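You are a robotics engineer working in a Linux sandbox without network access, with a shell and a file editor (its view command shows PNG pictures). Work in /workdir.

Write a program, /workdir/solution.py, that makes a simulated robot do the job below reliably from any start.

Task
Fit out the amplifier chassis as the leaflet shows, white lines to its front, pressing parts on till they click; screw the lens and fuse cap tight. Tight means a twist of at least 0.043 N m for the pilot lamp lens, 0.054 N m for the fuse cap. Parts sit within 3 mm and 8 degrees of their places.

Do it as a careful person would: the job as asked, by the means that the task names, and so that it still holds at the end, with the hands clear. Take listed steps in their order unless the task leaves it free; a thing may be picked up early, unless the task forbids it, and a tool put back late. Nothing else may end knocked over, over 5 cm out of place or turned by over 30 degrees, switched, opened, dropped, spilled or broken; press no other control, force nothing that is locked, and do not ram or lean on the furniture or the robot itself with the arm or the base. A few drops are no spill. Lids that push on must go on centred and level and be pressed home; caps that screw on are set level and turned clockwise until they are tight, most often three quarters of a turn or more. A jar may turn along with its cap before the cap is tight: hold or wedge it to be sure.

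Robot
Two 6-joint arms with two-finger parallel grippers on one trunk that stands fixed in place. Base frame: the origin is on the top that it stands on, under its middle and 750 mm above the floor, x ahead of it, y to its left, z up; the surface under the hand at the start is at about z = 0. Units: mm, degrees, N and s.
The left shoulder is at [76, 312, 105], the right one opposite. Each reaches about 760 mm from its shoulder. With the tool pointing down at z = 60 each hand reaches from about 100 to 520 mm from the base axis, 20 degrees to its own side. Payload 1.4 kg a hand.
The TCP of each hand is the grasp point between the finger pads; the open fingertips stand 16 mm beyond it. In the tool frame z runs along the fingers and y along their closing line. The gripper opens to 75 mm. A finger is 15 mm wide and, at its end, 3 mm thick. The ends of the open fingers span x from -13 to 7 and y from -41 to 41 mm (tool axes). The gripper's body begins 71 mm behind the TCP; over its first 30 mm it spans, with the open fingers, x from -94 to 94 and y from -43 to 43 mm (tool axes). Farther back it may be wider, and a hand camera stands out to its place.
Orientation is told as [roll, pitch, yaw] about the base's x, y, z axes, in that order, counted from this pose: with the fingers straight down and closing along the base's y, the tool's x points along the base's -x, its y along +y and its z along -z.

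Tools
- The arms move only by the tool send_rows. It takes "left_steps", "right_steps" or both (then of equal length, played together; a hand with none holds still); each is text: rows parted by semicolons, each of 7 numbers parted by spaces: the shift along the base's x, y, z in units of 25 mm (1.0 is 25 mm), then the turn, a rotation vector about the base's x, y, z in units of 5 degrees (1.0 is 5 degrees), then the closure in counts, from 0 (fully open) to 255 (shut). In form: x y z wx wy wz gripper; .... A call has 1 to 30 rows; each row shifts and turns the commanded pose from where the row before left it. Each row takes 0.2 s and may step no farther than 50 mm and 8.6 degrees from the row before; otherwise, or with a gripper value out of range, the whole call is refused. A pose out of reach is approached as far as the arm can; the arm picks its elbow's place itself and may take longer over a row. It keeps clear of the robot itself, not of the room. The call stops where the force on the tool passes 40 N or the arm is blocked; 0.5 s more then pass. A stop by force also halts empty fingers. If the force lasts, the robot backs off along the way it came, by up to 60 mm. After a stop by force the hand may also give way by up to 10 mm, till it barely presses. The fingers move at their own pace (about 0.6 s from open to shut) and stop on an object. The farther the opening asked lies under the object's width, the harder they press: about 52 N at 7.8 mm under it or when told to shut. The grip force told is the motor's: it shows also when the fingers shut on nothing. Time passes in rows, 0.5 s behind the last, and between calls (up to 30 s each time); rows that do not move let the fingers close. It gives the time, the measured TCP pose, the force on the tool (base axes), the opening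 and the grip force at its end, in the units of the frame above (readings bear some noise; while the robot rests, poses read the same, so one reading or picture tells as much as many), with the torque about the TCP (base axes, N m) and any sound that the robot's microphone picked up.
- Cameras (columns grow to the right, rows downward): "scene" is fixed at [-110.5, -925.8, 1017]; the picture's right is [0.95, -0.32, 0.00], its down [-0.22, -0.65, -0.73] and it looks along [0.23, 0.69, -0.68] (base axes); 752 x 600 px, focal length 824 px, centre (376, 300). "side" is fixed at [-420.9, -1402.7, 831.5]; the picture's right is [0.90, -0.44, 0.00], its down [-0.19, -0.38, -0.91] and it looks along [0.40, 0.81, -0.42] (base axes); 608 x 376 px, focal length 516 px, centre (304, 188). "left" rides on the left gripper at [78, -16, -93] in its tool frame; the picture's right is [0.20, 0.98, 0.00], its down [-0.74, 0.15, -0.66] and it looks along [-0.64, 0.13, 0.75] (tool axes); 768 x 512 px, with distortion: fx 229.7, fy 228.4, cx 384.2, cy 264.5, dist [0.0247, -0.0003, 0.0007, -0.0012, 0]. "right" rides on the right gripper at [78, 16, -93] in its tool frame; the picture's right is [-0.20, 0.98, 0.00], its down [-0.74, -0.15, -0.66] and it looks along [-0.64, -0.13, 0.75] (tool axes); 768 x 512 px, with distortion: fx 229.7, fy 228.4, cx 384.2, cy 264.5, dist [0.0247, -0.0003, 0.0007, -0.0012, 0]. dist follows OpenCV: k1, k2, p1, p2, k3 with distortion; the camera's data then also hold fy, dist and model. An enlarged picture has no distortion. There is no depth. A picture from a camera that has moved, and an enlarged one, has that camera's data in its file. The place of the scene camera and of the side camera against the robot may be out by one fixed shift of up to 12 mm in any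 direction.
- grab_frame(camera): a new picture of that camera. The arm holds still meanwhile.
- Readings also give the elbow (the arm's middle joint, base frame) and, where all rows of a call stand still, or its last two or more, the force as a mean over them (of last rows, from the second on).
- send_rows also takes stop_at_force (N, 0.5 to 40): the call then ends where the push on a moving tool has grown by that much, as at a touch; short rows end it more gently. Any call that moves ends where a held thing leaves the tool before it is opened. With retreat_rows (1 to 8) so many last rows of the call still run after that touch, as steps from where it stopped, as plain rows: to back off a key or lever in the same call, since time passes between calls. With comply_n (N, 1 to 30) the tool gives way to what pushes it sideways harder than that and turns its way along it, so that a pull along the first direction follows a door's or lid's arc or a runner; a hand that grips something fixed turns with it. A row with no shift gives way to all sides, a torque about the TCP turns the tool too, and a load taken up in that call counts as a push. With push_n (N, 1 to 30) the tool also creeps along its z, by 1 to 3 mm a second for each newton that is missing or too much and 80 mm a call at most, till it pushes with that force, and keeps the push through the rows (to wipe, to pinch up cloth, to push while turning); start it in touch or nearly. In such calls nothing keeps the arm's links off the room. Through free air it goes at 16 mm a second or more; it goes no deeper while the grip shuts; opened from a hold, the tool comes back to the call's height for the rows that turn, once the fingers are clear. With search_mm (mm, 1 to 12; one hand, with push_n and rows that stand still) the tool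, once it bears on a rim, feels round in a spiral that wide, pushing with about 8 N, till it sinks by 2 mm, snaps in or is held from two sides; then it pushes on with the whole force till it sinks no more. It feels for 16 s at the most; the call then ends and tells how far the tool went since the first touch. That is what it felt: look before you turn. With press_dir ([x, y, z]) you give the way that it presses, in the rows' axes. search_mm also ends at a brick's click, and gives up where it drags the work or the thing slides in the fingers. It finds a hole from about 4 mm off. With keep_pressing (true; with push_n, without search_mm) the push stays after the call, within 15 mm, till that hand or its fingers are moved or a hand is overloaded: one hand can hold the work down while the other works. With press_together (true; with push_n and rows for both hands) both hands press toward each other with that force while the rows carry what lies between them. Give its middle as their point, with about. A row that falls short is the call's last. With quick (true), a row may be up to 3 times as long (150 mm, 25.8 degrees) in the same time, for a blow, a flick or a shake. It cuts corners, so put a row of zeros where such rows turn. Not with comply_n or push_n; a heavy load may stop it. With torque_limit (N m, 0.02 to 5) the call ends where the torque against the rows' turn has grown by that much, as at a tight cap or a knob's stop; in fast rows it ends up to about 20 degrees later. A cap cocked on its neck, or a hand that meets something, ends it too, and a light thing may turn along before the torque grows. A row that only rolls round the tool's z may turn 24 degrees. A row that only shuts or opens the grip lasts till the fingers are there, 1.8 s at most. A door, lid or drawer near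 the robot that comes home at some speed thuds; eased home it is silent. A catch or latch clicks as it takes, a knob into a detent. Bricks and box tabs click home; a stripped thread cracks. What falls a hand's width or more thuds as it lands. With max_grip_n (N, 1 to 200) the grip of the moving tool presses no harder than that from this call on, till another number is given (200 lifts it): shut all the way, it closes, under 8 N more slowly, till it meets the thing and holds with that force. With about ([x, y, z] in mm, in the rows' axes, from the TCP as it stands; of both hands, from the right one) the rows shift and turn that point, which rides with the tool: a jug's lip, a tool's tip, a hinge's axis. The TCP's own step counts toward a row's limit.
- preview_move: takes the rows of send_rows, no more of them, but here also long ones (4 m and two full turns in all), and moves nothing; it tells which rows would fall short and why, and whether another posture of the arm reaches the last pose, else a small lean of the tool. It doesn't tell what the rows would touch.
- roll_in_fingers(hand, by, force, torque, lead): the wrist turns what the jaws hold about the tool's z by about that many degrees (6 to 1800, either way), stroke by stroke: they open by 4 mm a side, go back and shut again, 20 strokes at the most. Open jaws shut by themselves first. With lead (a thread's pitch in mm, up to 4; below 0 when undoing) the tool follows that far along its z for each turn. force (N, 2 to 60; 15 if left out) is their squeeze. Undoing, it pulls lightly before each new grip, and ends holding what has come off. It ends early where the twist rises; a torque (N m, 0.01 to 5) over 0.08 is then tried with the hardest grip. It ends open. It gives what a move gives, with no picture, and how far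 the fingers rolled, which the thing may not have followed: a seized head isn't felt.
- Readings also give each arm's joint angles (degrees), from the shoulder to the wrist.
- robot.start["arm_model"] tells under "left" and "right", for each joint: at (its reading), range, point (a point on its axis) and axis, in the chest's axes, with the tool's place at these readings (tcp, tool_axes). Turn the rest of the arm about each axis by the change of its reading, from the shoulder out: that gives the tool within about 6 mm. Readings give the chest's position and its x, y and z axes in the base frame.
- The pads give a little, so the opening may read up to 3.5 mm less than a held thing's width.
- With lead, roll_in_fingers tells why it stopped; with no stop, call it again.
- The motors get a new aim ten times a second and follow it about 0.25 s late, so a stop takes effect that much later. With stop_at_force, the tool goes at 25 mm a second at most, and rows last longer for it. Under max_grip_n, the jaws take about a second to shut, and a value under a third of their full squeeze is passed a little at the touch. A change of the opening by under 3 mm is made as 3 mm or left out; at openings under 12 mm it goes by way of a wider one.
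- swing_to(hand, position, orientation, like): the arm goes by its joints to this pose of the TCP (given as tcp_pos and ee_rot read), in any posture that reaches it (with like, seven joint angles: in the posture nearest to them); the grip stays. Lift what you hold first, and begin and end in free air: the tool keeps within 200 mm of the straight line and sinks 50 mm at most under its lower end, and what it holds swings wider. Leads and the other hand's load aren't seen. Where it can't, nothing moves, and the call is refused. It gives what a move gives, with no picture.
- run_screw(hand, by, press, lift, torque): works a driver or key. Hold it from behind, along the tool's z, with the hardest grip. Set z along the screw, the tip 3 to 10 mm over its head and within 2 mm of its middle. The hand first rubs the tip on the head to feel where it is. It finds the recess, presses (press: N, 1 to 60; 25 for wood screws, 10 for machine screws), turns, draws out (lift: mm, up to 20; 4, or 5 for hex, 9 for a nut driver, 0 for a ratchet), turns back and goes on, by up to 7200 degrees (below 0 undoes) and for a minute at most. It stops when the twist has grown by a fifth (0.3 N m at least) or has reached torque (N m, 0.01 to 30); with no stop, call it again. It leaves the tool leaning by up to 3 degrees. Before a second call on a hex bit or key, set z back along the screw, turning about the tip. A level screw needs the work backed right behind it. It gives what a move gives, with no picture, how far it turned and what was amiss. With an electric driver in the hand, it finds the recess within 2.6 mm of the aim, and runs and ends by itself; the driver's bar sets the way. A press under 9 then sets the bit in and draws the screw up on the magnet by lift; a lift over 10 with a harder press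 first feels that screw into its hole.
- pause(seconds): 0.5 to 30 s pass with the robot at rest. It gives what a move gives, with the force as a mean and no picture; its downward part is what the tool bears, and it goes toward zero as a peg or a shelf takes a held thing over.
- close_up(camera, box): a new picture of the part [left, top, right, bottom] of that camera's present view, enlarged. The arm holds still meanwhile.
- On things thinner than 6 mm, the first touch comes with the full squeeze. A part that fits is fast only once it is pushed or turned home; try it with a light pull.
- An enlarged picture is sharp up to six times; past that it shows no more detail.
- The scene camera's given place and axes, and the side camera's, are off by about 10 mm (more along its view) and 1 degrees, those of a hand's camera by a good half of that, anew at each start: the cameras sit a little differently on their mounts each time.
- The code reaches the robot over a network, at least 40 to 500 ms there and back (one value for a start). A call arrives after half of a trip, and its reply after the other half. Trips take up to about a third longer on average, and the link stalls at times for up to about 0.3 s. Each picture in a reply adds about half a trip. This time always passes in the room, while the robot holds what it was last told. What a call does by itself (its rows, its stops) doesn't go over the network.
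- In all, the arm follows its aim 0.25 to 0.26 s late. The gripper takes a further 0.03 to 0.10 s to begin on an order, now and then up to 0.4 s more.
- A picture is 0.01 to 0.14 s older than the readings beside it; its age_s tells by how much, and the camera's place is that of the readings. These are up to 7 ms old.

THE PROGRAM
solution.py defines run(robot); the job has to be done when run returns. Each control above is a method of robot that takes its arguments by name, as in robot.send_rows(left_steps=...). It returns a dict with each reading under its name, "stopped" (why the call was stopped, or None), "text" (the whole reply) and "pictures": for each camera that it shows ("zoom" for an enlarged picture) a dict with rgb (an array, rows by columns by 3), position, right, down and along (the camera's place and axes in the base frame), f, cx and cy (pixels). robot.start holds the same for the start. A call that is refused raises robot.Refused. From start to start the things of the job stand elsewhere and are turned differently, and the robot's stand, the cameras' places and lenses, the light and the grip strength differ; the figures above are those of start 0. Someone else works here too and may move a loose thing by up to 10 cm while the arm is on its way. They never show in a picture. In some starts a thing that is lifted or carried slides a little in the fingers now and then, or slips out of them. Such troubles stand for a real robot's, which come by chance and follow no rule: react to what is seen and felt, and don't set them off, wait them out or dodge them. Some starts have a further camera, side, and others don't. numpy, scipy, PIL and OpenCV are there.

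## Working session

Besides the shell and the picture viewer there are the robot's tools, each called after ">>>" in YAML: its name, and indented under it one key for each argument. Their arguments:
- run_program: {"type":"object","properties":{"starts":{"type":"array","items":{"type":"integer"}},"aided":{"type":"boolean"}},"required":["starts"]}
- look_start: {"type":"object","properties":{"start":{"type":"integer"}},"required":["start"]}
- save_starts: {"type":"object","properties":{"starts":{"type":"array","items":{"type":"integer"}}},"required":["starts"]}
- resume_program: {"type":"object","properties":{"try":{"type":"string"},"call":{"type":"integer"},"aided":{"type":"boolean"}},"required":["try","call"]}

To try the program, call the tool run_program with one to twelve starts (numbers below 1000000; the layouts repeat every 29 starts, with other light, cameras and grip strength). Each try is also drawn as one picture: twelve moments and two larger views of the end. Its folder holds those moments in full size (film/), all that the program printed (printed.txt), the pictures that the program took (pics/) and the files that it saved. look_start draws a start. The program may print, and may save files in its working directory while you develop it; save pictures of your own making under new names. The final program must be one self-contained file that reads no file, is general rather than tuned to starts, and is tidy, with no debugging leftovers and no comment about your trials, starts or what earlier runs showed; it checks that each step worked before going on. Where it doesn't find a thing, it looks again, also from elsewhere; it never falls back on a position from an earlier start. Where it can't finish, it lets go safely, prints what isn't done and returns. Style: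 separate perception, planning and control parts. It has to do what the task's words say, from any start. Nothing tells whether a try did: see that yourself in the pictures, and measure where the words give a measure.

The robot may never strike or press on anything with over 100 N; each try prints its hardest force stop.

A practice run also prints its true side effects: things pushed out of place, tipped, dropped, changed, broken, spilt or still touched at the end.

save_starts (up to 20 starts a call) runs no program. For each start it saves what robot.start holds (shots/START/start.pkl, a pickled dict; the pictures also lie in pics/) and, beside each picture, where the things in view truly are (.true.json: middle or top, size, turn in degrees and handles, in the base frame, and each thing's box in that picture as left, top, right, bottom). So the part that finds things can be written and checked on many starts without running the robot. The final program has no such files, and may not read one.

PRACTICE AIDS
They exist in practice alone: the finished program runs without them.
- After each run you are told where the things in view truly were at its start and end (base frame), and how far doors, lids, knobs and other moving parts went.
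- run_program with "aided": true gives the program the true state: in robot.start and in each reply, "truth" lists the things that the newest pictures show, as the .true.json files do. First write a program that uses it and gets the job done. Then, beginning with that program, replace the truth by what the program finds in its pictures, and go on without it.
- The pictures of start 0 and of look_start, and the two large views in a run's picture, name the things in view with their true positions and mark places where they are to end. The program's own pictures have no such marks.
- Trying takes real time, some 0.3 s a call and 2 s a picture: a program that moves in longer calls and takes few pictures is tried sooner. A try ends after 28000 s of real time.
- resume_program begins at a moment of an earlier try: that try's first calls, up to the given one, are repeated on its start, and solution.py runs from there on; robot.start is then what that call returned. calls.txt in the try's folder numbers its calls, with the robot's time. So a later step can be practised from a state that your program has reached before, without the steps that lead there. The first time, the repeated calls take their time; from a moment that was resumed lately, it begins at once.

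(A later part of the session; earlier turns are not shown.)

```bash
cd /workdir; cat b.sh l.sh exp/base2.py; head -40 exp/prim.py; cat dev/lib.py dev/p1.py; ls runs exp dev
```

```text
#!/bin/sh
cat src/*.py exp/base2.py exp/prim.py exp/$1.py > solution.py; python -c "import ast;ast.parse(open('solution.py').read())"
#!/bin/sh
cat $(ls -d runs/*/ | tail -1)log.txt | cut -c1-${1:-260}

import resource, pickle, time, builtins, traceback, os
np.set_printoptions(precision=1,suppress=True,linewidth=190)
cv2.setNumThreads(1)
_out=open('log.txt','w')
def print(*a,**k): builtins.print(*a,file=_out,flush=True,**k)
KEPT=[]
def keep(view,tag='',**more):
    d={k:v for k,v in view.__dict__.items() if k not in('rgb','smooth') and not k.startswith('_')}
    d.update(more,tag=tag,shot=dict(view.shot.__dict__),jpg=cv2.imencode('.jpg',view.rgb[...,::-1].astype(np.uint8),[cv2.IMWRITE_JPEG_QUALITY,96])[1]); KEPT.append(d)
    return view
def dump(**more):
    pickle.dump(dict(more,views=KEPT),open('data.pkl','wb'))
def usage(): r=resource.getrusage(0); return f'cpu {r.ru_utime+r.ru_stime:.0f} mem {r.ru_maxrss//1024}'
class Spy:
    def __init__(s,robot,calls=0): s.robot=robot; s.calls=calls; s.start=robot.start; s.Refused=robot.Refused; s.truth={}; s.note(robot.start); s.talk=False
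    def note(s,r):
        if r.get('truth'): s.last=r['truth']
        for t in r.get('truth',[]): s.truth[(t['name'],tuple(t['centre']))]=t
    def __getattr__(s,n):
        f=getattr(s.robot,n)
        def g(**k):
            s.calls+=1; r=f(**k); s.note(r)
            if s.talk and n not in('grab_frame','close_up'):
                print('   >',s.calls,n,{a:b for a,b in k.items() if 'steps' not in a},' | '.join(l for l in r['text'].split('\n') if not l.startswith(('left_','right_','chest','t:','truth','left joints','right joints'))  )[:500])
            return r
        return g
class _P(pickle.Pickler):
    def persistent_id(s,o):
        if isinstance(o,Spy): return 'robot'
        if isinstance(o,Kind): return 'kind:'+o.name
        if isinstance(o,type) and globals().get(o.__name__) is o and o.__module__==Spy.__module__: return o.__name__
class _U(pickle.Unpickler):
    def persistent_load(s,n):
        if n.startswith('kind:'): return next(k for k in globals().values() if isinstance(k,Kind) and k.name==n[5:])
        return s.spy if n=='robot' else globals()[n]
def checkpoint(cell,name):
    print('checkpoint',name,cell.robot.calls); _P(open(f'ck_{name}.pkl','wb')).dump((cell.robot.calls,cell))
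def restore(robot,path):
    u=_U(open(path,'rb')); u.spy=Spy(robot); u.spy.calls,cell=u.load(); return cell
def state(arm,tag=''):
    T=arm.tool; r=arm.reply
    print(f"{tag:14s} t{r['t']:.0f} p",T[:3,3],'rv',rotvec(T[:3,:3]@TOOL_DOWN.T),'F',arm.force,'M',np.array2string(vec(*r[arm.name+'_moment']),precision=2),'gap',arm.gap,'g',r[arm.name+'_gripper_force'],r['stopped'] or '')
def calibrate(cell,arm):
    plan={'left':[((0,120,59),215,(0,0,0),None),((-20,280,20),245,(0,0,0),70),((0,60,59),215,(0,0.3,0),-100),((-30,180,59),200,(0.2,0,0),-80),((-40,290,15),235,(0,0,0),None),((50,290,15),235,(0,0,0),None)],
          'right':[((-20,-170,59),215,(0,0,0),None),((-30,-150,59),215,(0,-0.2,0),130),((-30,-190,40),215,(0,0,0),-20),((-80,-220,10),245,(0,0,0),None),((-60,-310,15),235,(0,0,0),None),((50,-370,15),235,(0,0,0),None)]}[arm.name]
    cell.find_bench(arm); tips=[]
    for p,d,lean,h in plan:
        try: cell.aim(arm,vec(*p),d,vec(*lean),h)
        except Setback as e: print(e); continue
        v=cell.overview(arm); tips.append(arm.picture(TIP_WINDOW))
    print('tips',locate_fingertips(arm.model,tips,arm.gap),arm.model.x)
def tr(cell,name,near):
    ts=[t for t in cell.robot.last if t['name'].startswith(name)]
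    if not ts: return 'unseen'
    t=min(ts,key=lambda t:norm(vec(*t['centre'])-(259.3,cell.cy,0)-near)); return f"true {vec(*t['centre'])-(259.3,cell.cy,0)} yaw {t['yaw']} tilt {t['tilt']}"
NAMES={POWER:'power',RECTIFIER:'rect',CAPACITOR:'filter',PREAMP:'preamp',SHIELD:'tube sh',FUSE:'mains',LENS:'pilot',CAP:'fuse cap',BLACK_KNOB:'ampl',RED_KNOB:'ampl'}
def snap(cell,arm,part,tag,zoom=2.5):
    if arm.load is not None: part.T=arm.tool@arm.G
    w=vec(768,512)/2/zoom; lens=arm.model.camera(Shot(arm.q,arm.play,arm.model.shots[0].lens)); c=apply(inv(lens),part.middle)
    m=np.clip(c[:2]/c[2]*229+(384,264),w,(768,512)-w)
    v=keep(arm.picture([*(m-w),*(m+w)]),tag,part=part.T.copy(),kind=part.kind.name,tool=arm.tool)
    print('  snap',tag,'believed',part.middle,'line',round(heading(part.T[:3,0])),'tilt',round(angle_between(part.axis,EZ),1),tr(cell,NAMES[part.kind],part.middle)); return v
def hover(cell,arm,T,up,without=(),way=EZ):
    q=arm.model.joints(shifted(T,up*way))
    cell.travel(arm,q,without); arm.settle(shifted(T,up*way))
def grab(cell,arm,part,T,force=200,up=40,spare=14):
    arm.set_gap(2*part.kind.radius+spare)
    hover(cell,arm,T,up,way=-T[:3,2]); snap(cell,arm,part,'before')
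    arm.glide(T,10); arm.settle(T); state(arm,'at grasp')
    arm.set_gap(0,max_grip_n=force); state(arm,'shut')
    arm.G=inv(arm.tool)@part.T; b=part.balls(); arm.load=np.column_stack([apply(inv(arm.tool),b[:,:3]),b[:,3]]); cell.parts.remove(part)
def letgo(cell,arm,part,up=30,spare=14):
    part.T=arm.tool@arm.G; arm.set_gap(2*part.kind.radius+spare,max_grip_n=200); state(arm,'opened'); arm.load=None; cell.parts.append(part)
    arm.glide(shifted(arm.tool,-up*arm.tool[:3,2]),10); snap(cell,arm,part,'after')
def upright(kind,foot,line=180): return Part(kind,pose(rot(EZ*line),foot))
def lying(kind,c,h): return Part(kind,pose(frame_on_axis(level(h),EZ),vec(*c)-level(h)*kind.length/2))
def best_top(cell,arm,part,depth,goal,up=30,keyed=True):
    best=None
    for yaw in range(0,360,10):
        T=pose(rot(EZ*yaw)@TOOL_DOWN,part.at(part.kind.length-depth))
        for spin in ([0] if keyed else range(0,360,20)):
            G=goal@pose(rot(EZ*spin))@inv(part.T)@T
            m=min(arm.kinematics.margin(arm.model.joints(X)) for X in (T,shifted(T,up*EZ),G,shifted(G,20*EZ)))
            if best is None or m>best[0]:
                c=cell.clearance(arm,2*part.kind.radius+14,[part])
                if min(c.of_hand(T),c.of_hand(G))>2: best=(m,T,G)
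    print('best margin',best[0]); return best[1:]
def side_pose(arm,part,h,tilt=0,flip=False,deep=7.5):
    a=part.axis*(1 if flip else -1)   # tool x
    z=unit(-EZ-a*(a@-EZ)); R=np.column_stack([a,cross(z,a),z]); R=rot(cross(part.axis,EZ)*-tilt)@R
    return pose(R,part.at(h)-R@vec(-3,0,deep))
import pickle,sys,glob,json,os,time
for _f in sorted(glob.glob('/workdir/src/*.py')): exec(compile(open(_f).read(),_f,'exec'))
sys.path.insert(0,'/workdir/dev')
from mont import mont
np.set_printoptions(precision=2,suppress=True,linewidth=170)
def loadlog(d):
    L=pickle.load(open(d+'/log.pkl','rb'))
    return L
def getview(d,i,L=None):
    L=L or loadlog(d); p=dict(L[i]); p['rgb']=cv2.imread(f'{d}/p{i:03d}.jpg')[...,::-1]; v=View(p); v.meta=L[i]; return v
def picview(d,name):
    p=json.load(open(f'{d}/pics/{name}.json')); p['rgb']=cv2.imread(f'{d}/pics/{name}.png')[...,::-1]; return View(p)
def rectify(v,z,x0,x1,y0,y1,s=2,grid=50):
    X,Y=np.meshgrid(np.arange(x1,x0,-1/s),np.arange(y1,y0,-1/s),indexing='ij')
    px=v.project(np.stack([X,Y,np.full_like(X,z)],-1)); im=v.sample(px,v.rgb); im[~v.inside(px,0)]=0
    im=np.ascontiguousarray(im[...,::-1]).astype(np.uint8)
    if grid:
        for x in range(-1000,1000,grid):
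            if x0<x<x1: r=int((x1-x)*s); im[r,::4]=(0,255,255); cv2.putText(im,str(x),(0,r-2),0,0.35,(0,255,255))
            if y0<x<y1: c=int((y1-x)*s); im[::4,c]=(0,255,255); cv2.putText(im,str(x),(c+1,im.shape[0]-3),0,0.35,(0,255,255))
    return im
def bgr(v): return np.ascontiguousarray(v.rgb[...,::-1]).astype(np.uint8)
def dots(im,px,c=(0,255,0),s=1):
    for p in np.asarray(px).reshape(-1,2):
        if np.all(np.abs(p)<5000): cv2.circle(im,(int((p[0]*s-0.5)*8),int((p[1]*s-0.5)*8)),6,c,-1,cv2.LINE_AA,3)
def thaw(d):
    v=View.__new__(View); v.__dict__.update({k:x for k,x in d.items() if k!='jpg'})
    v.rgb=cv2.imdecode(d['jpg'],1)[...,::-1].copy()
    s=Shot.__new__(Shot); s.__dict__.update(d['shot']); v.shot=s; return v
def data(d):
    return pickle.load(open(d+'/data.pkl','rb'))
def views(d,tag=None,arm=None):
    return [thaw(v) for v in data(d)['views'] if (tag is None or v['tag']==tag) and (arm is None or v.get('arm')==arm)]
SURVEY={int(os.path.dirname(f).split('start')[1]):os.path.dirname(f) for f in sorted(glob.glob('/workdir/runs/01[0-2]_start*/data.pkl'))}
CY={0:100,1:200,2:100,3:200,4:200,5:200,6:200,7:50,8:100,9:200,10:100,11:150,12:200,13:200,14:150,15:50,16:100,17:100,18:150,19:200,20:200,21:200,22:200,23:150,24:100,25:100,26:100,27:50,28:150}
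def truth(s):
    out={}
    T=list(data(SURVEY[s])['truth']) if s in SURVEY else []
    for f in glob.glob(f'/workdir/shots/{s}/pics/*.true.json'): T+=json.load(open(f))['things']
    for t in T:
        if 'centre' in t: out[(t['name'],tuple(t['centre']))]=dict(t,p=vec(*t['centre'])-(259.3,CY[s],0))
    return list(out.values())
def gain(im,g=None):
    g=g or 200/np.percentile(im,95); return np.clip(im*g,0,255).astype(np.uint8)
def draw_solids(im,v,solids,c=(0,255,0),s=1):
    import itertools
    for so in solids:
        h=so.half
        if so.round:
            a=np.linspace(0,2*np.pi,24); L=[np.stack([h[0]*np.cos(a),h[0]*np.sin(a),0*a+z],1) for z in(-h[2],h[2])]
        else:
            C=[vec(*k)*h for k in itertools.product((-1,1),repeat=3)]; L=[np.linspace(a,b,30) for a in C for b in C if (a!=b).sum()==1 and (a<=b).all()]
        for l in L:
            P=apply(so.T,l); P[:,2]=np.maximum(P[:,2],0); ok=((P-v.eye)@v.T[:3,2]>0.35*np.linalg.norm(P-v.eye,axis=1)); px=v.project(P)[ok]*s-0.5
            if len(px)>1: cv2.polylines(im,[np.clip(px*8,-1e5,1e5).astype(np.int32)],False,c,1,cv2.LINE_AA,3)
    return im
cv2.setNumThreads(1)
KINDS=[POWER,RECTIFIER,CAPACITOR,PREAMP,SHIELD,FUSE,LENS,CAP,BLACK_KNOB,RED_KNOB]
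NAMES={POWER:'power',RECTIFIER:'rect',CAPACITOR:'filter',PREAMP:'preamp',SHIELD:'tube sh',FUSE:'mains',LENS:'pilot',CAP:'fuse cap',BLACK_KNOB:'ampl',RED_KNOB:'ampl'}
def survey_scans(s,arm,idx):
    D=data(SURVEY[s]); x=D['x'][arm]; sd=1 if arm=='left' else -1; out=[]
    fy=300*sd-CY[s]; room=Room(floors()+fixtures()+furniture()+[block((-240,-158,fy-105,fy+105),15),post(vec(-199,fy,130),45)])
    V=[v for v in D['views'] if v['tag']=='zoom' and v['arm']==arm]
    for i in idx:
        if i>=len(V): continue
        v=thaw(V[i]); tool=v.T@inv(nudged(pose(p=CAMERA_AT),x[19:25])@pose(p=-CAMERA_AT)@v.shot.lens); b=hand_balls(75,sd)
        v.hand=np.column_stack([apply(tool,b[:,:3]),b[:,3]]); out.append(Scan(v,room,norm(v.eye-v.target)))
    return out
def draw_part(im,v,part,c=(0,255,0),s=1,off=(0,0)):
    pr=probes_of(part.kind); tw=unit(v.eye-part.middle); row=int(round(angle_between(tw,part.axis)/5))
    P=apply(pose(frame_on_axis(part.axis,tw+1e-3*EX) if abs(tw@part.axis)<0.99 else np.column_stack([cross(unit(cross(part.axis,tw)),part.axis),unit(cross(part.axis,tw)),part.axis]),part.T[:3,3]),pr.edges[pr.edge_weights[row]>0.2,:3])
    if ((P-v.eye)@v.T[:3,2]).min()>20: dots(im,v.project(P)-off,c,s)
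def crop(v,part,size=200,draw=True):
    m=v.project(part.middle); r=(part.kind.length/2+12)*v.f[0]/max(20,(part.middle-v.eye)@v.T[:3,2]); s=size/2/r
    im=cv2.warpAffine(bgr(v),np.array([[s,0,size/2-s*m[0]+0.5*s-0.5],[0,s,size/2-s*m[1]+0.5*s-0.5]]),(size,size),flags=cv2.INTER_CUBIC); im=gain(im,min(4,210/(np.percentile(im,98)+1)))
    if draw: draw_part(im,v,part,s=s,off=m-r)
    return im
exec(open('/workdir/dev/lib.py').read())
F={}
for n in 'ab': F.update(pickle.load(open(f'/workdir/dev/found{n}.pkl','rb')))
KN={k.name:k for k in KINDS}
class A:
    def __init__(s,name,st,x):
        s.name=name; s.kinematics=Kinematics(st['arm_model'][name],st['chest position']); s.model=ArmModel(s.kinematics,vec(260,120,0)); s.model.x=x
        s.foot=s.model.on_bench(s.kinematics.base*(1,1,0)); s.q=vec(12*s.kinematics.sign_of_side,-28,108,80,0,0)
    def solids(self):
        (shoulder, elbow, wrist, root), T = self.model.chain(self.q)
        return [post(shoulder + 45 * EZ, 65), rod(shoulder, elbow, 45), rod(elbow, wrist, 45), rod(wrist, root, 45),
                Solid(T @ pose(p=(5, 0, -120)), (105, 62, 60)), Solid(T @ pose(p=(-35, 0, -22)), (45, 50, 38))]
    def stand(self):
        x,y,_=self.model.on_bench(self.kinematics.base*(1,1,0))
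        return [block((x-41,x+41,y-105,y+105),15),post(vec(x,y,130),48),post(self.model.on_bench(vec(-20,0,0))*(1,1,0)+700*EZ,75)]
def setup(s):
    st=pickle.load(open(f'/workdir/shots/{s}/start.pkl','rb')); D=data(SURVEY[s])
    arms=[A(n,st,D['x'][n]) for n in('left','right')]
    parts=[]
    for n in('left','right'):
        for name,T,sc,l in F[s,n]:
            p=Part(KN[name],T,sc); p.line_seen=l; parts.append(p)
    parts.append(Part(FUSE,pose(p=FUSE_STAND*(1,1,0)+9*EZ)))
    if s==23:
        parts.append(placed(POWER,vec(165,441,15.5),level(115))); parts.append(placed(PREAMP,vec(67,253,37),unit(vec(-0.3,0.1,0.9))))
    return arms,parts
if __name__=='__main__':
  ground=Ground(); random=np.random.default_rng(0)
  for s in [int(a) for a in sys.argv[1].split(',')]:
    arms,parts=setup(s); print('=== layout',s,CY[s]); n=0; T0=time.time()
    for seat in leaflet():
        for step in range(5):
            t0=time.time(); options=[p for p in parts if p.kind is seat.kind and not p.fitted]
            if not options: print(seat.name,'no part'); break
            pl=[]
            for p in options:
                base=floors()+fixtures()+furniture()+[so for o in parts if o is not p for so in o.solids()]
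                rooms={a:Room(base+a.stand()+arms[1-i].solids()) for i,a in enumerate(arms)}
                pl.append(Planner(rooms,ground,p,seat,0.0,random))
            if not any(x.can_be_taken() for x in pl):
                for x in pl: x.reach_in()
                print('   reach in')
            for how in('to_seat','upright','laid_down'):
                m=cheapest(getattr(x,how)() for x in pl)
                if np.isfinite(m.cost): break
            if not np.isfinite(m.cost): print('  ',seat.name,seat.kind.name,'NO MOVE',[(p.middle.round().tolist(),round(p.tilt),x.can_be_taken(),[len(f[0]) for f in x.fits.values()]) for p,x in zip(options,pl)],f'{time.time()-t0:.1f}s'); break
            p=m.part; tool=p.T@m.grip; t2=m.place@m.grip; n+=1
            print(f"   {seat.kind.name[:8]:8s} {how:9s} {m.arm.name[0]} c{m.cost:.1f} from {p.middle.round()} t{p.tilt:.0f} lean {angle_between(m.grip[:3,2],-EZ):.0f} h{m.grip[2,3]:.0f} tool {angle_between(tool[:3,2],-EZ):.0f}->{angle_between(t2[:3,2],-EZ):.0f} to {m.place[:3,3].round()} {time.time()-t0:.1f}s")
            p.T=m.place
            if m.seated: p.fitted=True; break
    print('moves',n,f'cpu {time.time()-T0:.0f}')
dev:
ba.py
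ba0.pkl
ba1.pkl
ba2.py
cal.pkl
found.pkl
founda.pkl
foundb.pkl
lib.py
mont.py
p1.py
p2.py
p3.py
p4.py
plot.py
rowsa.pkl
rowsb.pkl
sn.py
t1.py
t10.py
t11.py
t12.py
t13.py
t14.py
t15.py
t16.py
t17.py
t18.py
t19.py
t2.py
t20.py
t21.py
t22.py
t23.py
t24.py
t25.py
t26.py
t27.py
t28.py
t29.py
t3.py
t30.py
t31.py
t4.py
t5.py
t6.py
t7.py
t8.py
t9.py
tab.py
v8.pkl
vox.py

exp:
base0.py
base1.py
base2.py
e1.py
e10.py
e11.py
e12.py
e13.py
e14.py
e2.py
e3.py
e4.py
e5.py
e6.py
e7.py
e8.py
e9.py
prim.py

runs:
003_start0
004_start6
005_start0
006_start0
006_start18
006_start6
006_start7
007_start0
007_start10
007_start22
007_start6
008_start6
009_start0
009_start7
009_start9
010_start9
011_start0
011_start1
011_start10
011_start11
011_start12
011_start2
011_start3
011_start4
011_start5
011_start6
011_start7
011_start8
012_start0
012_start11
012_start12
012_start18
012_start22
012_start23
012_start4
012_start5
012_start6
013_start12
014_start12
015_start12
016_start12
017_start12
018_start12
019_start12
020_start12
021_start12
022_start12
023_start104
023_start17
023_start46
023_start75
```

```bash
cd /workdir; sed -n 41,200p exp/prim.py; cat exp/e14.py; cat dev/tab.py | head -30
```

```text
def best_side(cell,arm,part,h,deep=7.5,flips=(False,True)):
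    c=cell.clearance(arm,2*part.kind.radius+14,[part]); best=None
    for flip in flips:
        for tilt in range(-25,26,5):
            T=side_pose(arm,part,h,tilt,flip,deep); T[2,3]+=max(0,1-Clearance(arm.model,Room(fixtures()[:2]),30).of_hand(T))
            cl=min(Clearance(arm.model,Room(cell.things([part])[2:]),2*part.kind.radius+14).of_hand(T),8); m=min(arm.kinematics.margin(arm.model.joints(T)),8)
            s=min(cl,m)-abs(tilt)/50
            if best is None or s>best[0]: best=(s,flip,tilt,T)
    print('side',best[:3]); return best[3]
def carry(cell,arm,part,goal,depth,keyed=True,force=200,lift=25,over=16):
    T,G=best_top(cell,arm,part,depth,goal,depth+22,keyed)
    grab(cell,arm,part,T,force,up=depth+22); arm.glide(shifted(T,lift*EZ),8)
    hover(cell,arm,G,over); return G
def foot(arm): return (arm.tool@arm.G)[:3,3]
def spiral(arm,r0,r1,turns,per=10,down=0,phase=0,**k):
    n=int(turns*per); P=[arm.read]+[shifted(arm.read,(r0+(r1-r0)*i/n)*level(phase+360*i/per)-down*EZ) for i in range(n-1)]+[shifted(arm.read,-down*EZ)]
    return arm.send(P,**k)
def true_of(cell,part):
    ts=[t for t in cell.robot.last if t['name'].startswith(NAMES[part.kind])]
    t=min(ts,key=lambda t:norm(vec(*t['centre'])-(259.3,cell.cy,0)-part.middle)); return vec(*t['centre'])-(259.3,cell.cy,0),t['yaw']-90,t['tilt']
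def truefix(cell,arm,part,n=4):
    d=[];h=[]; T0=arm.tool
    for i in range(n):
        if i: arm.glide(shifted(T0,3*level(i*120)+0.3*i*EZ),3)
        part.T=arm.tool@arm.G; arm.picture((300,150,480,270)); p,y,_=true_of(cell,part); d.append(p-part.middle); h.append(wrap(y-heading(part.T[:3,0])))
    d=np.mean(d,0); h=np.mean(h); print('  truefix',d,round(h,1))
    arm.G=inv(arm.tool)@shifted(turned(arm.tool@arm.G,EZ*h,part.middle),d)
def put(arm,goal,up,keyed=True):
    P=arm.tool@arm.G
    R=goal[:3,:3] if keyed else rot(EZ*heading(P[:3,0]))
    return pose(R,goal[:3,3]+up*EZ)@inv(arm.G)
def unload(arm):
    arm.glide(shifted(arm.tool,0.5*EZ),2); state(arm,'unloaded')
def show(cell,arm,part,tag):
    state(arm,tag); print('      foot',foot(arm),'roll',round(arm.q[5])); snap(cell,arm,part,tag,5)
START=int(os.getcwd().split('start')[-1]) if 'start' in os.getcwd() else 0
CYS={0:100,1:200,2:100,3:200,4:200,5:200,6:200,7:50,8:100,9:200,10:100,11:150,12:200,13:200,14:150,15:50,16:100,17:100,18:150,19:200,20:200,21:200,22:200,23:150,24:100,25:100,26:100,27:50,28:150}
def parts_from_truth(cell):
    kinds={v:k for k,v in NAMES.items() if k is not RED_KNOB}; out=[]
    for t in reversed(list(cell.robot.truth.values())):
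        k=next((k for n,k in kinds.items() if t['name'].startswith(n)),None); c=vec(*t['centre'])-(259.3,cell.cy,0)
        if k is None or any(norm(p.middle-c)<9 for p in out): continue
        out.append(upright(k,c-EZ*k.length/2,t['yaw']-90) if t['tilt']<15 else lying(k,c,t['yaw'])); out[-1].up=t['tilt']<15
    cell.parts=out
def pick(cell,kind,near): return min((p for p in cell.parts if p.kind is kind and p.up),key=lambda p:norm(p.middle[:2]-near))
def trace(arm,poses,**k):
    return arm.send([arm.kinematics.forward(arm.model.joints(T,arm.play)) for T in poses],**k)
def yaw_range(cell,arm,at,gap=34,without=()):
    c=cell.clearance(arm,gap,without,np.zeros((0,4))); ok={}
    for yaw in range(0,360,5):
        T=pose(rot(EZ*yaw)@TOOL_DOWN,at); q=arm.model.joints(T)
        if arm.kinematics.margin(q)>3 and c.of_hand(T)>2: ok[yaw]=q[5]
    best=[]
    for y in ok:
        run=[y]
        while (run[-1]-5)%360 in ok and abs(ok[(run[-1]-5)%360]-ok[run[-1]%360])<20 and len(run)<72: run.append(run[-1]-5)
        best=max(best,run,key=len)
    return best[0],best[-1]
def begin(robot,sides=('left','right')):
    cell=Cell(Spy(robot)); cell.cy=CYS[START%29]; cell.unfold()
    for n in sides:
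        arm=getattr(cell,n); calibrate(cell,arm); cell.rest(arm)
    parts_from_truth(cell); return cell
def screw(cell,R,part,seat,depth,sink):
    hi,lo=yaw_range(cell,R,seat+EZ*(part.kind.length-depth-sink),without=[part]); print('range',hi,lo)
    goal=pose(p=seat); G=carry(cell,R,part,goal,depth,False,force=15,over=14)
    T=pose(rot(EZ*hi)@TOOL_DOWN,G[:3,3]+14*EZ); cell.travel(R,R.model.joints(T)); R.settle(T)
    cell.overview(R); truefix(cell,R,part); R.settle(put(R,goal,4,False)); show(cell,R,part,'over')
    R.glide(put(R,goal,-2,False),2); R.stand(5,push_n=2); show(cell,R,part,'push2')
    spiral(R,1,3.5,3,10,push_n=2); show(cell,R,part,'spiral'); checkpoint(cell,'on')
    for stroke in range(9):
        T=R.tool; c=foot(R); n=(hi-lo)//40
        for i in range(n):
            r=trace(R,[shifted(turned(T,-EZ*(40*i+8*k),c),-EZ*(40*i+8*k)/240) for k in range(6)],torque_limit=0.1)
            print(f'  s{stroke} {40*i+40}','Mz',r['right_moment'][2],'F',R.force,'gap',R.gap,'g',r['right_gripper_force'],'z',round(R.tool[2,3],1),r['stopped'] or '',[l for l in r['text'].split('\n') if 'heard' in l])
        show(cell,R,part,f'stroke{stroke}'); B=R.tool; c=foot(R)
        R.set_gap(2*part.kind.radius+9,max_grip_n=200); state(R,'open')
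        home=pose(rot(EZ*hi)@TOOL_DOWN,(*seat[:2],B[2,3]))
        R.follow([R.q,R.model.joints(shifted(B,16*EZ))]); R.follow([R.q,R.model.joints(shifted(home,16*EZ))]); R.glide(home,5); R.settle(home); R.set_gap(0,max_grip_n=15); state(R,'regrip')
        R.G[:2,3]=0; checkpoint(cell,f's{stroke}')
    letgo(cell,R,part)
def transfer(cell,part,depth,spot,line=None):
    L,R=cell.left,cell.right; goal=pose(rot(EZ*(line or 0)),spot)
    G=carry(cell,R,part,goal,depth,line is not None,force=20,over=8); R.glide(shifted(G,-1.5*EZ),3); letgo(cell,R,part); cell.rest(R)
    p,y,t=true_of(cell,part); part.T=upright(part.kind,p-EZ*part.kind.length/2,y).T
def run(robot):
    try:
        mode=START//29; cell=begin(robot,('right',) if mode==0 else ('left','right')); L,R=cell.left,cell.right; checkpoint(cell,'cal')
        if mode==0: screw(cell,R,pick(cell,LENS,0),PILOT_STUD,-4,2)
        if mode==1:
            fuse=pick(cell,FUSE,0); goal=pose(p=FUSE_HOLDER); G=carry(cell,L,fuse,goal,-4,False,over=6,lift=20)
            cell.overview(L); truefix(cell,L,fuse); L.settle(put(L,goal,3,False)); L.glide(put(L,goal,-1,False),2)
            spiral(L,1,5,6,10,push_n=1); show(cell,L,fuse,'spiral'); letgo(cell,L,fuse); cell.rest(L); cell.parts.remove(fuse)
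            screw(cell,R,pick(cell,CAP,0),FUSE_HOLDER,0,5)
        if mode==2:
            p=pick(cell,PREAMP,0); goal=pose(rot(EZ*180),NOVAL_SOCKETS[2]); G=carry(cell,L,p,goal,14,True,over=8,lift=20)
            cell.overview(L); truefix(cell,L,p); L.settle(put(L,goal,3)); L.glide(put(L,goal,-1),2); show(cell,L,p,'down'); checkpoint(cell,'pre_down')
            cell.robot.talk=True; L.stand(5,push_n=2); show(cell,L,p,'push2'); spiral(L,1,3.5,3,10,push_n=2); show(cell,L,p,'spiral')
            L.stand(8,push_n=25); show(cell,L,p,'push25'); cell.robot.talk=False; letgo(cell,L,p); cell.rest(L); checkpoint(cell,'pre')
            s=pick(cell,SHIELD,(80,-335)); transfer(cell,s,14,vec(-150,-100,0)); cell.parts.remove(p)
            goal=pose(p=NOVAL_SOCKETS[2]+EZ*48.5); G=carry(cell,L,s,goal,6,False,force=20,over=8,lift=20)
            cell.overview(L); truefix(cell,L,s); L.settle(put(L,goal,3,False)); checkpoint(cell,'sh_over'); cell.robot.talk=True
            for z in (-5,-15,-30,-45,-52): L.glide(put(L,goal,z,False),3); show(cell,L,s,f'z{z}')
            L.stand(5,push_n=3); show(cell,L,s,'push3'); L.stand(8,push_n=25); show(cell,L,s,'push25'); cell.robot.talk=False; letgo(cell,L,s)
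        if mode==3:
            for shaft,wrong in((4,0),(3,14)):
                k=pick(cell,BLACK_KNOB,(-40,-200)); transfer(cell,k,-3,vec(-150,-100,0),180); k.up=False
                goal=pose(rot(EZ*(180+wrong)),SHAFTS[shaft]); G=carry(cell,L,k,goal,-3,True,over=8,lift=20)
                cell.overview(L); truefix(cell,L,k); L.settle(put(L,goal,3)); L.glide(put(L,goal,-1),2); show(cell,L,k,'down'); checkpoint(cell,f'k{shaft}')
                cell.robot.talk=True; L.stand(5,push_n=2); show(cell,L,k,'push2'); spiral(L,1,3.5,3,10,push_n=2); show(cell,L,k,'spiral')
                L.stand(8,push_n=25); show(cell,L,k,'push25')
                if wrong:
                    T=L.tool; trace(L,[turned(T,-EZ*2*i,foot(L)) for i in range(8)],push_n=8); show(cell,L,k,'turned'); L.stand(8,push_n=25); show(cell,L,k,'push25')
                cell.robot.talk=False; letgo(cell,L,k); cell.rest(L)
    except Exception: print(traceback.format_exc()); builtins.print('EXC')
    dump()
import json,glob,sys
ab={'mains fuse':'F','power tube':'P','rectifier tube':'R','filter capacitor':'C','preamp tube':'p','tube shield':'S','fuse cap':'c','pilot lamp lens':'L','amplifier knob':'k'}
for s in range(29):
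    th={}
    for f in glob.glob(f'shots/{s}/pics/*.true.json'):
        for t in json.load(open(f))['things']:
            if 'centre' in t: th[(t['name'],tuple(t['centre']))]=t
    fy=[t for t in th.values() if t['name']=='mains fuse']
    cy=round((fy[0]['centre'][1]-247)/50)*50 if fy else 0
    out=[]
    for t in sorted(th.values(),key=lambda t:list(ab).index(t['name']) if t['name'] in ab else 99):
        c=t['centre']; n=ab.get(t['name'],t['name'])
        if n in 'kF' and t['tilt']<3: out.append(n); continue
        out.append(f"{n}({c[0]-259:.0f},{c[1]-cy:.0f},{c[2]:.0f}"+(f" t{t['tilt']}" if t['tilt']>1 else '')+(f" y{t['yaw']:.0f}" if t['tilt']>20 else '')+")")
    print(s,cy,' '.join(out))
```

```bash
cd /workdir; for d in runs/023_*; do echo == $d; ls $d | head -20; done; cut -c1-220 runs/023_start46/log.txt | tail -50
```

```text
== runs/023_start104
calls.txt
ck_cal.pkl
ck_k3.pkl
ck_k4.pkl
data.pkl
film
film.png
log.txt
pics
printed.txt
solution.py
== runs/023_start17
calls.txt
ck_cal.pkl
ck_on.pkl
ck_s0.pkl
ck_s1.pkl
ck_s2.pkl
ck_s3.pkl
ck_s4.pkl
ck_s5.pkl
ck_s6.pkl
ck_s7.pkl
ck_s8.pkl
data.pkl
film
film.png
log.txt
pics
printed.txt
solution.py
== runs/023_start46
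calls.txt
ck_cal.pkl
ck_on.pkl
ck_s0.pkl
ck_s1.pkl
ck_s2.pkl
ck_s3.pkl
ck_s4.pkl
ck_s5.pkl
ck_s6.pkl
data.pkl
film
film.png
log.txt
pics
printed.txt
solution.py
== runs/023_start75
calls.txt
ck_cal.pkl
ck_pre.pkl
ck_pre_down.pkl
ck_sh_over.pkl
data.pkl
film
film.png
log.txt
pics
printed.txt
solution.py
      foot [ -60.4 -159.    67.7] roll 110
  snap stroke4 believed [ -60.2 -159.    80.2] line -9 tilt 1.0 true [ -59.3 -160.    84. ] yaw 38.0 tilt 0
open           t272 p [ -59.9 -159.8   94.7] rv [  0.1   0.9 -60. ] F [ 0.3  0.8 -0.2] M [0.02 0.01 0.04] gap 30.5 g 0.0 
regrip         t287 p [ -58.  -159.4   94.1] rv [ -0.3   0.2 179.7] F [-0.1 -0.3  0.1] M [ 0.06 -0.02  0.  ] gap 20.4 g 12.1 
checkpoint s4 201
  s5 40 Mz 0.03 F [-1.4 -2.1 -0.3] gap 20.4 g 11.7 z 94.0  []
  s5 80 Mz 0.0 F [-2.9 -2.9 -0.2] gap 20.4 g 12.4 z 93.7  []
  s5 120 Mz 0.01 F [-1.   0.2 -1. ] gap 20.4 g 11.6 z 93.4  []
  s5 160 Mz -0.01 F [0.5 1.2 0.4] gap 20.4 g 11.4 z 93.3  []
  s5 200 Mz 0.0 F [-1.4 -0.3 -0.3] gap 20.4 g 11.7 z 92.9  []
  s5 240 Mz 0.0 F [-0.7  1.7 -0.6] gap 20.4 g 12.2 z 92.8  []
stroke5        t297 p [ -61.  -157.2   92.8] rv [ -0.4   1.4 -59.6] F [-0.7  1.7 -0.6] M [ 0.14 -0.14  0.  ] gap 20.4 g 12.2 
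      foot [ -61.6 -157.1   66.3] roll 110
  snap stroke5 believed [ -61.3 -157.1   78.8] line -9 tilt 1.4 true [ -59.3 -160.    83. ] yaw -34.0 tilt 0
open           t298 p [ -59.4 -158.2   92.5] rv [ -0.6   0.9 -59.8] F [-0.4 -0.4 -0.4] M [0.03 0.03 0.02] gap 29.4 g 0.0 
regrip         t317 p [ -68.3 -157.    77.4] rv [  -5.3    0.2 -179. ] F [ 1.2 -6.6 -1.1] M [-0.06 -0.03 -0.03] gap 19.9 g 14.9 
checkpoint s5 218
  s6 40 Mz 0.04 F [ 3.1 -6.7 -1.3] gap 19.6 g 14.1 z 77.4  []
  s6 80 Mz 0.03 F [1.7 2.3 2.7] gap 20.4 g 17.2 z 79.3 stopped in row 5 (right hand): the torque grew by the amount asked; the commanded pose is now the measured one []
  s6 120 Mz 0.06 F [ 3.1 -1.4  0.4] gap 20.7 g 17.7 z 79.1  []
  s6 160 Mz 0.06 F [ 1.8 -0.8  0.5] gap 20.7 g 17.6 z 79.3 stopped in row 5 (right hand): the torque grew by the amount asked; the commanded pose is now the measured one []
  s6 200 Mz 0.03 F [-0.4 -0.7  0.3] gap 20.7 g 17.6 z 79.3 stopped in row 2 (right hand): the torque grew by the amount asked; the commanded pose is now the measured one []
  s6 240 Mz 0.01 F [ 0.3 -1.1  0.3] gap 20.4 g 17.1 z 79.4 stopped in row 2 (right hand): the torque grew by the amount asked; the commanded pose is now the measured one []
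stroke6        t327 p [ -57.6 -156.6   79.4] rv [-8.2  3.9 47.7] F [ 0.3 -1.1  0.3] M [0.27 0.16 0.01] gap 20.4 g 17.1 stopped in row 2 (right hand): the torque grew by the amount asked; the commanded pose is now the mea
      foot [ -57.7 -160.7   53.3] roll 13
  snap stroke6 believed [ -57.7 -158.7   65.6] line 99 tilt 8.9 true [ -59.3 -159.    83. ] yaw -59.0 tilt 0
open           t328 p [ -59.5 -154.7   79.8] rv [-7.9  3.9 46.9] F [ 0.1 -0.2  0.2] M [ 0.06 -0.01 -0.05] gap 30.5 g 0.1 
regrip         t338 p [ -59.1 -159.5   77.7] rv [  -0.3   -0.2 -179.9] F [-0.4 -0.5  0.4] M [0.   0.   0.02] gap 20.2 g 10.2 
checkpoint s6 232
  s7 40 Mz 0.06 F [ 0.1  0.2 -0.6] gap 20.2 g 10.0 z 77.4  []
  s7 80 Mz 0.03 F [-1.1 -0.5  0.1] gap 20.2 g 9.8 z 77.2  []
  s7 120 Mz 0.04 F [-1.7 -1.3 -0.2] gap 20.2 g 9.9 z 76.9  []
  s7 160 Mz 0.12 F [-0.3  0.7 -0.1] gap 20.2 g 9.8 z 76.7  []
  s7 200 Mz -0.03 F [-0.5  0.8  0.3] gap 19.9 g 17.3 z 77.0 stopped in row 5 (right hand): the torque grew by the amount asked; the commanded pose is now the measured one []
  s7 240 Mz 0.02 F [0.5 1.5 0.4] gap 19.9 g 15.1 z 77.0 stopped in row 2 (right hand): the torque grew by the amount asked; the commanded pose is now the measured one []
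stroke7        t347 p [ -59.9 -159.5   77. ] rv [  0.4  -0.2 -15.4] F [0.5 1.5 0.4] M [-0.03  0.    0.02] gap 19.9 g 15.1 stopped in row 2 (right hand): the torque grew by the amount asked; the commanded pose is now the 
      foot [ -59.8 -159.3   50.6] roll 67
  snap stroke7 believed [ -59.9 -159.3   63.1] line 35 tilt 0.4 true [ -59.3 -160.    83. ] yaw -118.0 tilt 0
open           t348 p [ -60.  -159.4   77. ] rv [  0.4  -0.2 -15.5] F [-0.3 -0.2  0. ] M [0.03 0.   0.  ] gap 29.7 g 0.0 
Traceback (most recent call last):
  File "solution.py", line 1281, in run
    screw(cell,R,pick(cell,CAP,0),FUSE_HOLDER,0,5)
    ~~~~~^^^^^^^^^^^^^^^^^^^^^^^^^^^^^^^^^^^^^^^^^
  File "solution.py", line 1266, in screw
    R.follow([R.q,R.model.joints(shifted(B,16*EZ))]); R.follow([R.q,R.model.joints(shifted(home,16*EZ))]); R.glide(home,5); R.settle(home); R.set_gap(0,max_grip_n=15); state(R,'regrip')
                                                                                                                            ~~~~~~~~^^^^^^
  File "solution.py", line 994, in settle
    raise Setback(f"the {self.name} hand met something")
<run_path>.Setback: the right hand met something
```

```bash
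cd /workdir; cut -c1-200 runs/023_start104/log.txt | tail -60; cat runs/023_start104/printed.txt | tail -30
```

```text
best margin 13.301552970260488
  snap before believed [-112.3  -20.    19. ] line 51 tilt 0.0 true [-112.3  -20.    19. ] yaw 141.0 tilt 98
at grasp       t115 p [-111.9  -20.1   31.1] rv [   0.     0.3 -139.9] F [-0.8  0.8 -0.3] M [-0.01 -0.03  0.  ] gap 36.9 g 0.1 
shut           t116 p [-111.7  -20.4   31.1] rv [   0.     0.3 -140. ] F [-0.4 -0.3  0.1] M [-0.02  0.   -0.01] gap 25.2 g 59.8 
  truefix [-0.5 -2.2  1. ] -1.5
down           t132 p [-58.3 -24.2  93.7] rv [-0.4  0.  -9.4] F [ 1.3 -0.9  2.8] M [ 0.03 -0.01 -0.02] gap 25.2 g 60.0 
      foot [-58.5 -27.2  73.5] roll -41
  snap down believed [-58.5 -27.2  82.5] line -180 tilt 0.2 true [-58.3 -27.   83. ] yaw -89.0 tilt 99
checkpoint k4 97
   > 98 send_rows {'push_n': 2} 
push2          t134 p [-58.5 -24.2  93.6] rv [-0.6 -0.2 -9.4] F [ 0.4 -0.1  2.7] M [ 0.06  0.   -0.01] gap 25.2 g 60.1 
      foot [-58.6 -27.3  73.5] roll -41
  snap push2 believed [-58.7 -27.2  82.5] line -180 tilt 0.5 true [-58.3 -27.   83. ] yaw -90.0 tilt 99
   > 100 send_rows {'push_n': 2} 
spiral         t141 p [-58.4 -24.2  93.6] rv [-0.6 -0.3 -9.1] F [ 1.  -1.1  4.2] M [-0.01  0.    0.01] gap 25.2 g 60.3 
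      foot [-58.5 -27.3  73.5] roll -41
  snap spiral believed [-58.6 -27.2  82.5] line -180 tilt 0.6 true [-59.3 -27.   83. ] yaw -90.0 tilt 99
   > 102 send_rows {'push_n': 25} 
push25         t143 p [-59.9 -24.6  92.5] rv [-2.4 -1.1 -9.2] F [ 2.   1.3 17.9] M [0.05 0.02 0.02] gap 25.2 g 60.2 
      foot [-59.8 -28.3  72.5] roll -41
  snap push25 believed [-60.  -27.9  81.5] line -180 tilt 2.5 true [-59.3 -27.   82. ] yaw -91.0 tilt 98
opened         t144 p [-61.6 -22.1  74.4] rv [-1.2 -0.2 -9.4] F [ 0.4  1.2 11. ] M [ 0.2   0.   -0.02] gap 37.4 g 0.2 
  snap after believed [-60.  -27.9  81.5] line -180 tilt 2.5 true [-38.3 -20.   68. ] yaw 10.0 tilt 0
best margin 26.539634817963588
  snap before believed [  16.7 -295.    18. ] line 145 tilt 0.0 true [  16.7 -295.    18. ] yaw -125.0 tilt 0
at grasp       t161 p [  17.  -294.9   30. ] rv [  0.2   0.2 119.9] F [-2.1  0.   0.2] M [ 0.06  0.   -0.02] gap 36.9 g 0.2 
shut           t164 p [  17.4 -294.9   29.9] rv [  0.2   0.1 119.9] F [0.2 0.1 0.2] M [-0.04  0.01  0.  ] gap 18.2 g 16.7 
opened         t177 p [-135.7  -82.5   42.1] rv [ -0.7  -6.9 153. ] F [1.8 1.3 1.3] M [-0.07  0.28 -0.16] gap 36.9 g 0.1 
  snap after believed [-140.8  -89.1   28.2] line 179 tilt 2.9 true [-142.3  -84.    13. ] yaw -79.0 tilt 24
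best margin 12.808250526915288
  snap before believed [-142.3  -84.    13. ] line -169 tilt 0.0 true [-142.3  -84.    13. ] yaw -79.0 tilt 24
at grasp       t199 p [-141.3  -86.    46.1] rv [  -0.1   -0.7 -160.1] F [1.3 0.8 2.9] M [0.   0.33 0.03] gap 37.2 g 0.1 
shut           t200 p [-142.5  -82.1   43. ] rv [   0.     0.7 -160.2] F [0.5 0.1 1.2] M [ 0.03 -0.01  0.01] gap 0.0 g 43.1 
  truefix [ 20.7 -39.6  -3.2] 85.7
down           t225 p [-79.1  10.  107.8] rv [ -6.2  -1.9 173.5] F [ 0.  -0.9  1.2] M [-0.01  0.05  0.02] gap 0.0 g 43.1 
      foot [-78.3 -35.9  64.8] roll 118
  snap down believed [-79.  -36.1  73.8] line -109 tilt 4.4 true [-38.3 -20.   68. ] yaw 10.0 tilt 0
checkpoint k3 162
   > 163 send_rows {'push_n': 2} 
push2          t227 p [-79.1  10.4 100.3] rv [ -6.3  -1.6 173.3] F [ 0.4 -0.5  0.6] M [0.   0.02 0.  ] gap 0.0 g 43.5 
      foot [-78.3 -35.7  57.5] roll 118
  snap push2 believed [-79.  -35.8  66.5] line -110 tilt 4.5 true [-38.3 -20.   68. ] yaw 10.0 tilt 0
   > 165 send_rows {'push_n': 2} left hand out of reach, approached as far as the arm can: row 11 (row 11: joint 6 at its end (1 is at the shoulder); short by 0.0 mm and 0.0 degrees)
spiral         t230 p [-78.   10.   80.2] rv [ -6.4  -2.2 173.3] F [ 0.1 -0.1  0.8] M [0.02 0.03 0.  ] gap 0.0 g 43.2 
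      foot [-77.2 -35.9  37. ] roll 118
  snap spiral believed [-77.9 -36.   46. ] line -110 tilt 4.6 true [-38.3 -20.   68. ] yaw 10.0 tilt 0
   > 167 send_rows {'push_n': 25} left hand out of reach, approached as far as the arm can: row 8 (row 8: joint 6 at its end (1 is at the shoulder); short by 0.0 mm and 0.0 degrees)
push25         t232 p [-78.6  10.1  72.6] rv [ -7.8  -0.6 173.3] F [-4.1  1.6 15.4] M [ 0.09  0.23 -0.01] gap 0.0 g 43.3 
      foot [-77.1 -36.6  30.4] roll 117
  snap push25 believed [-78.  -36.6  39.3] line -110 tilt 5.3 true [-38.3 -20.   68. ] yaw 10.0 tilt 0
   > 169 send_rows {'push_n': 8} left hand out of reach, approached as far as the arm can: row 1 (row 1: joint 6 at its end (1 is at the shoulder); short by 1.0 mm and 2.0 degrees)
turned         t233 p [-78.7  10.1  72.6] rv [ -7.9  -0.6 173.3] F [-5.1  3.8 19.4] M [0.09 0.19 0.01] gap 0.0 g 43.2 
      foot [-77.2 -36.6  30.4] roll 117
  snap turned believed [-78.  -36.6  39.4] line -110 tilt 5.4 true [-38.3 -20.   68. ] yaw 10.0 tilt 0
   > 171 send_rows {'push_n': 25} 
push25         t235 p [-79.   10.   72.2] rv [ -8.8  -0.5 173.2] F [-6.9  3.6 24.2] M [ 0.09  0.22 -0.03] gap 0.0 g 42.5 
      foot [-77.1 -36.7  30.1] roll 117
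  snap push25 believed [-78.1 -36.7  39.1] line -110 tilt 6.0 true [-38.3 -20.   68. ] yaw 10.0 tilt 0
opened         t236 p [-79.9  -6.2  74. ] rv [ -8.7   5.5 172.1] F [-8.4  0.6 23.8] M [0.51 0.15 0.16] gap 36.9 g 0.1 
  snap after believed [-78.1 -36.7  39.1] line -110 tilt 6.0 true [-38.3 -20.   68. ] yaw 10.0 tilt 0
```

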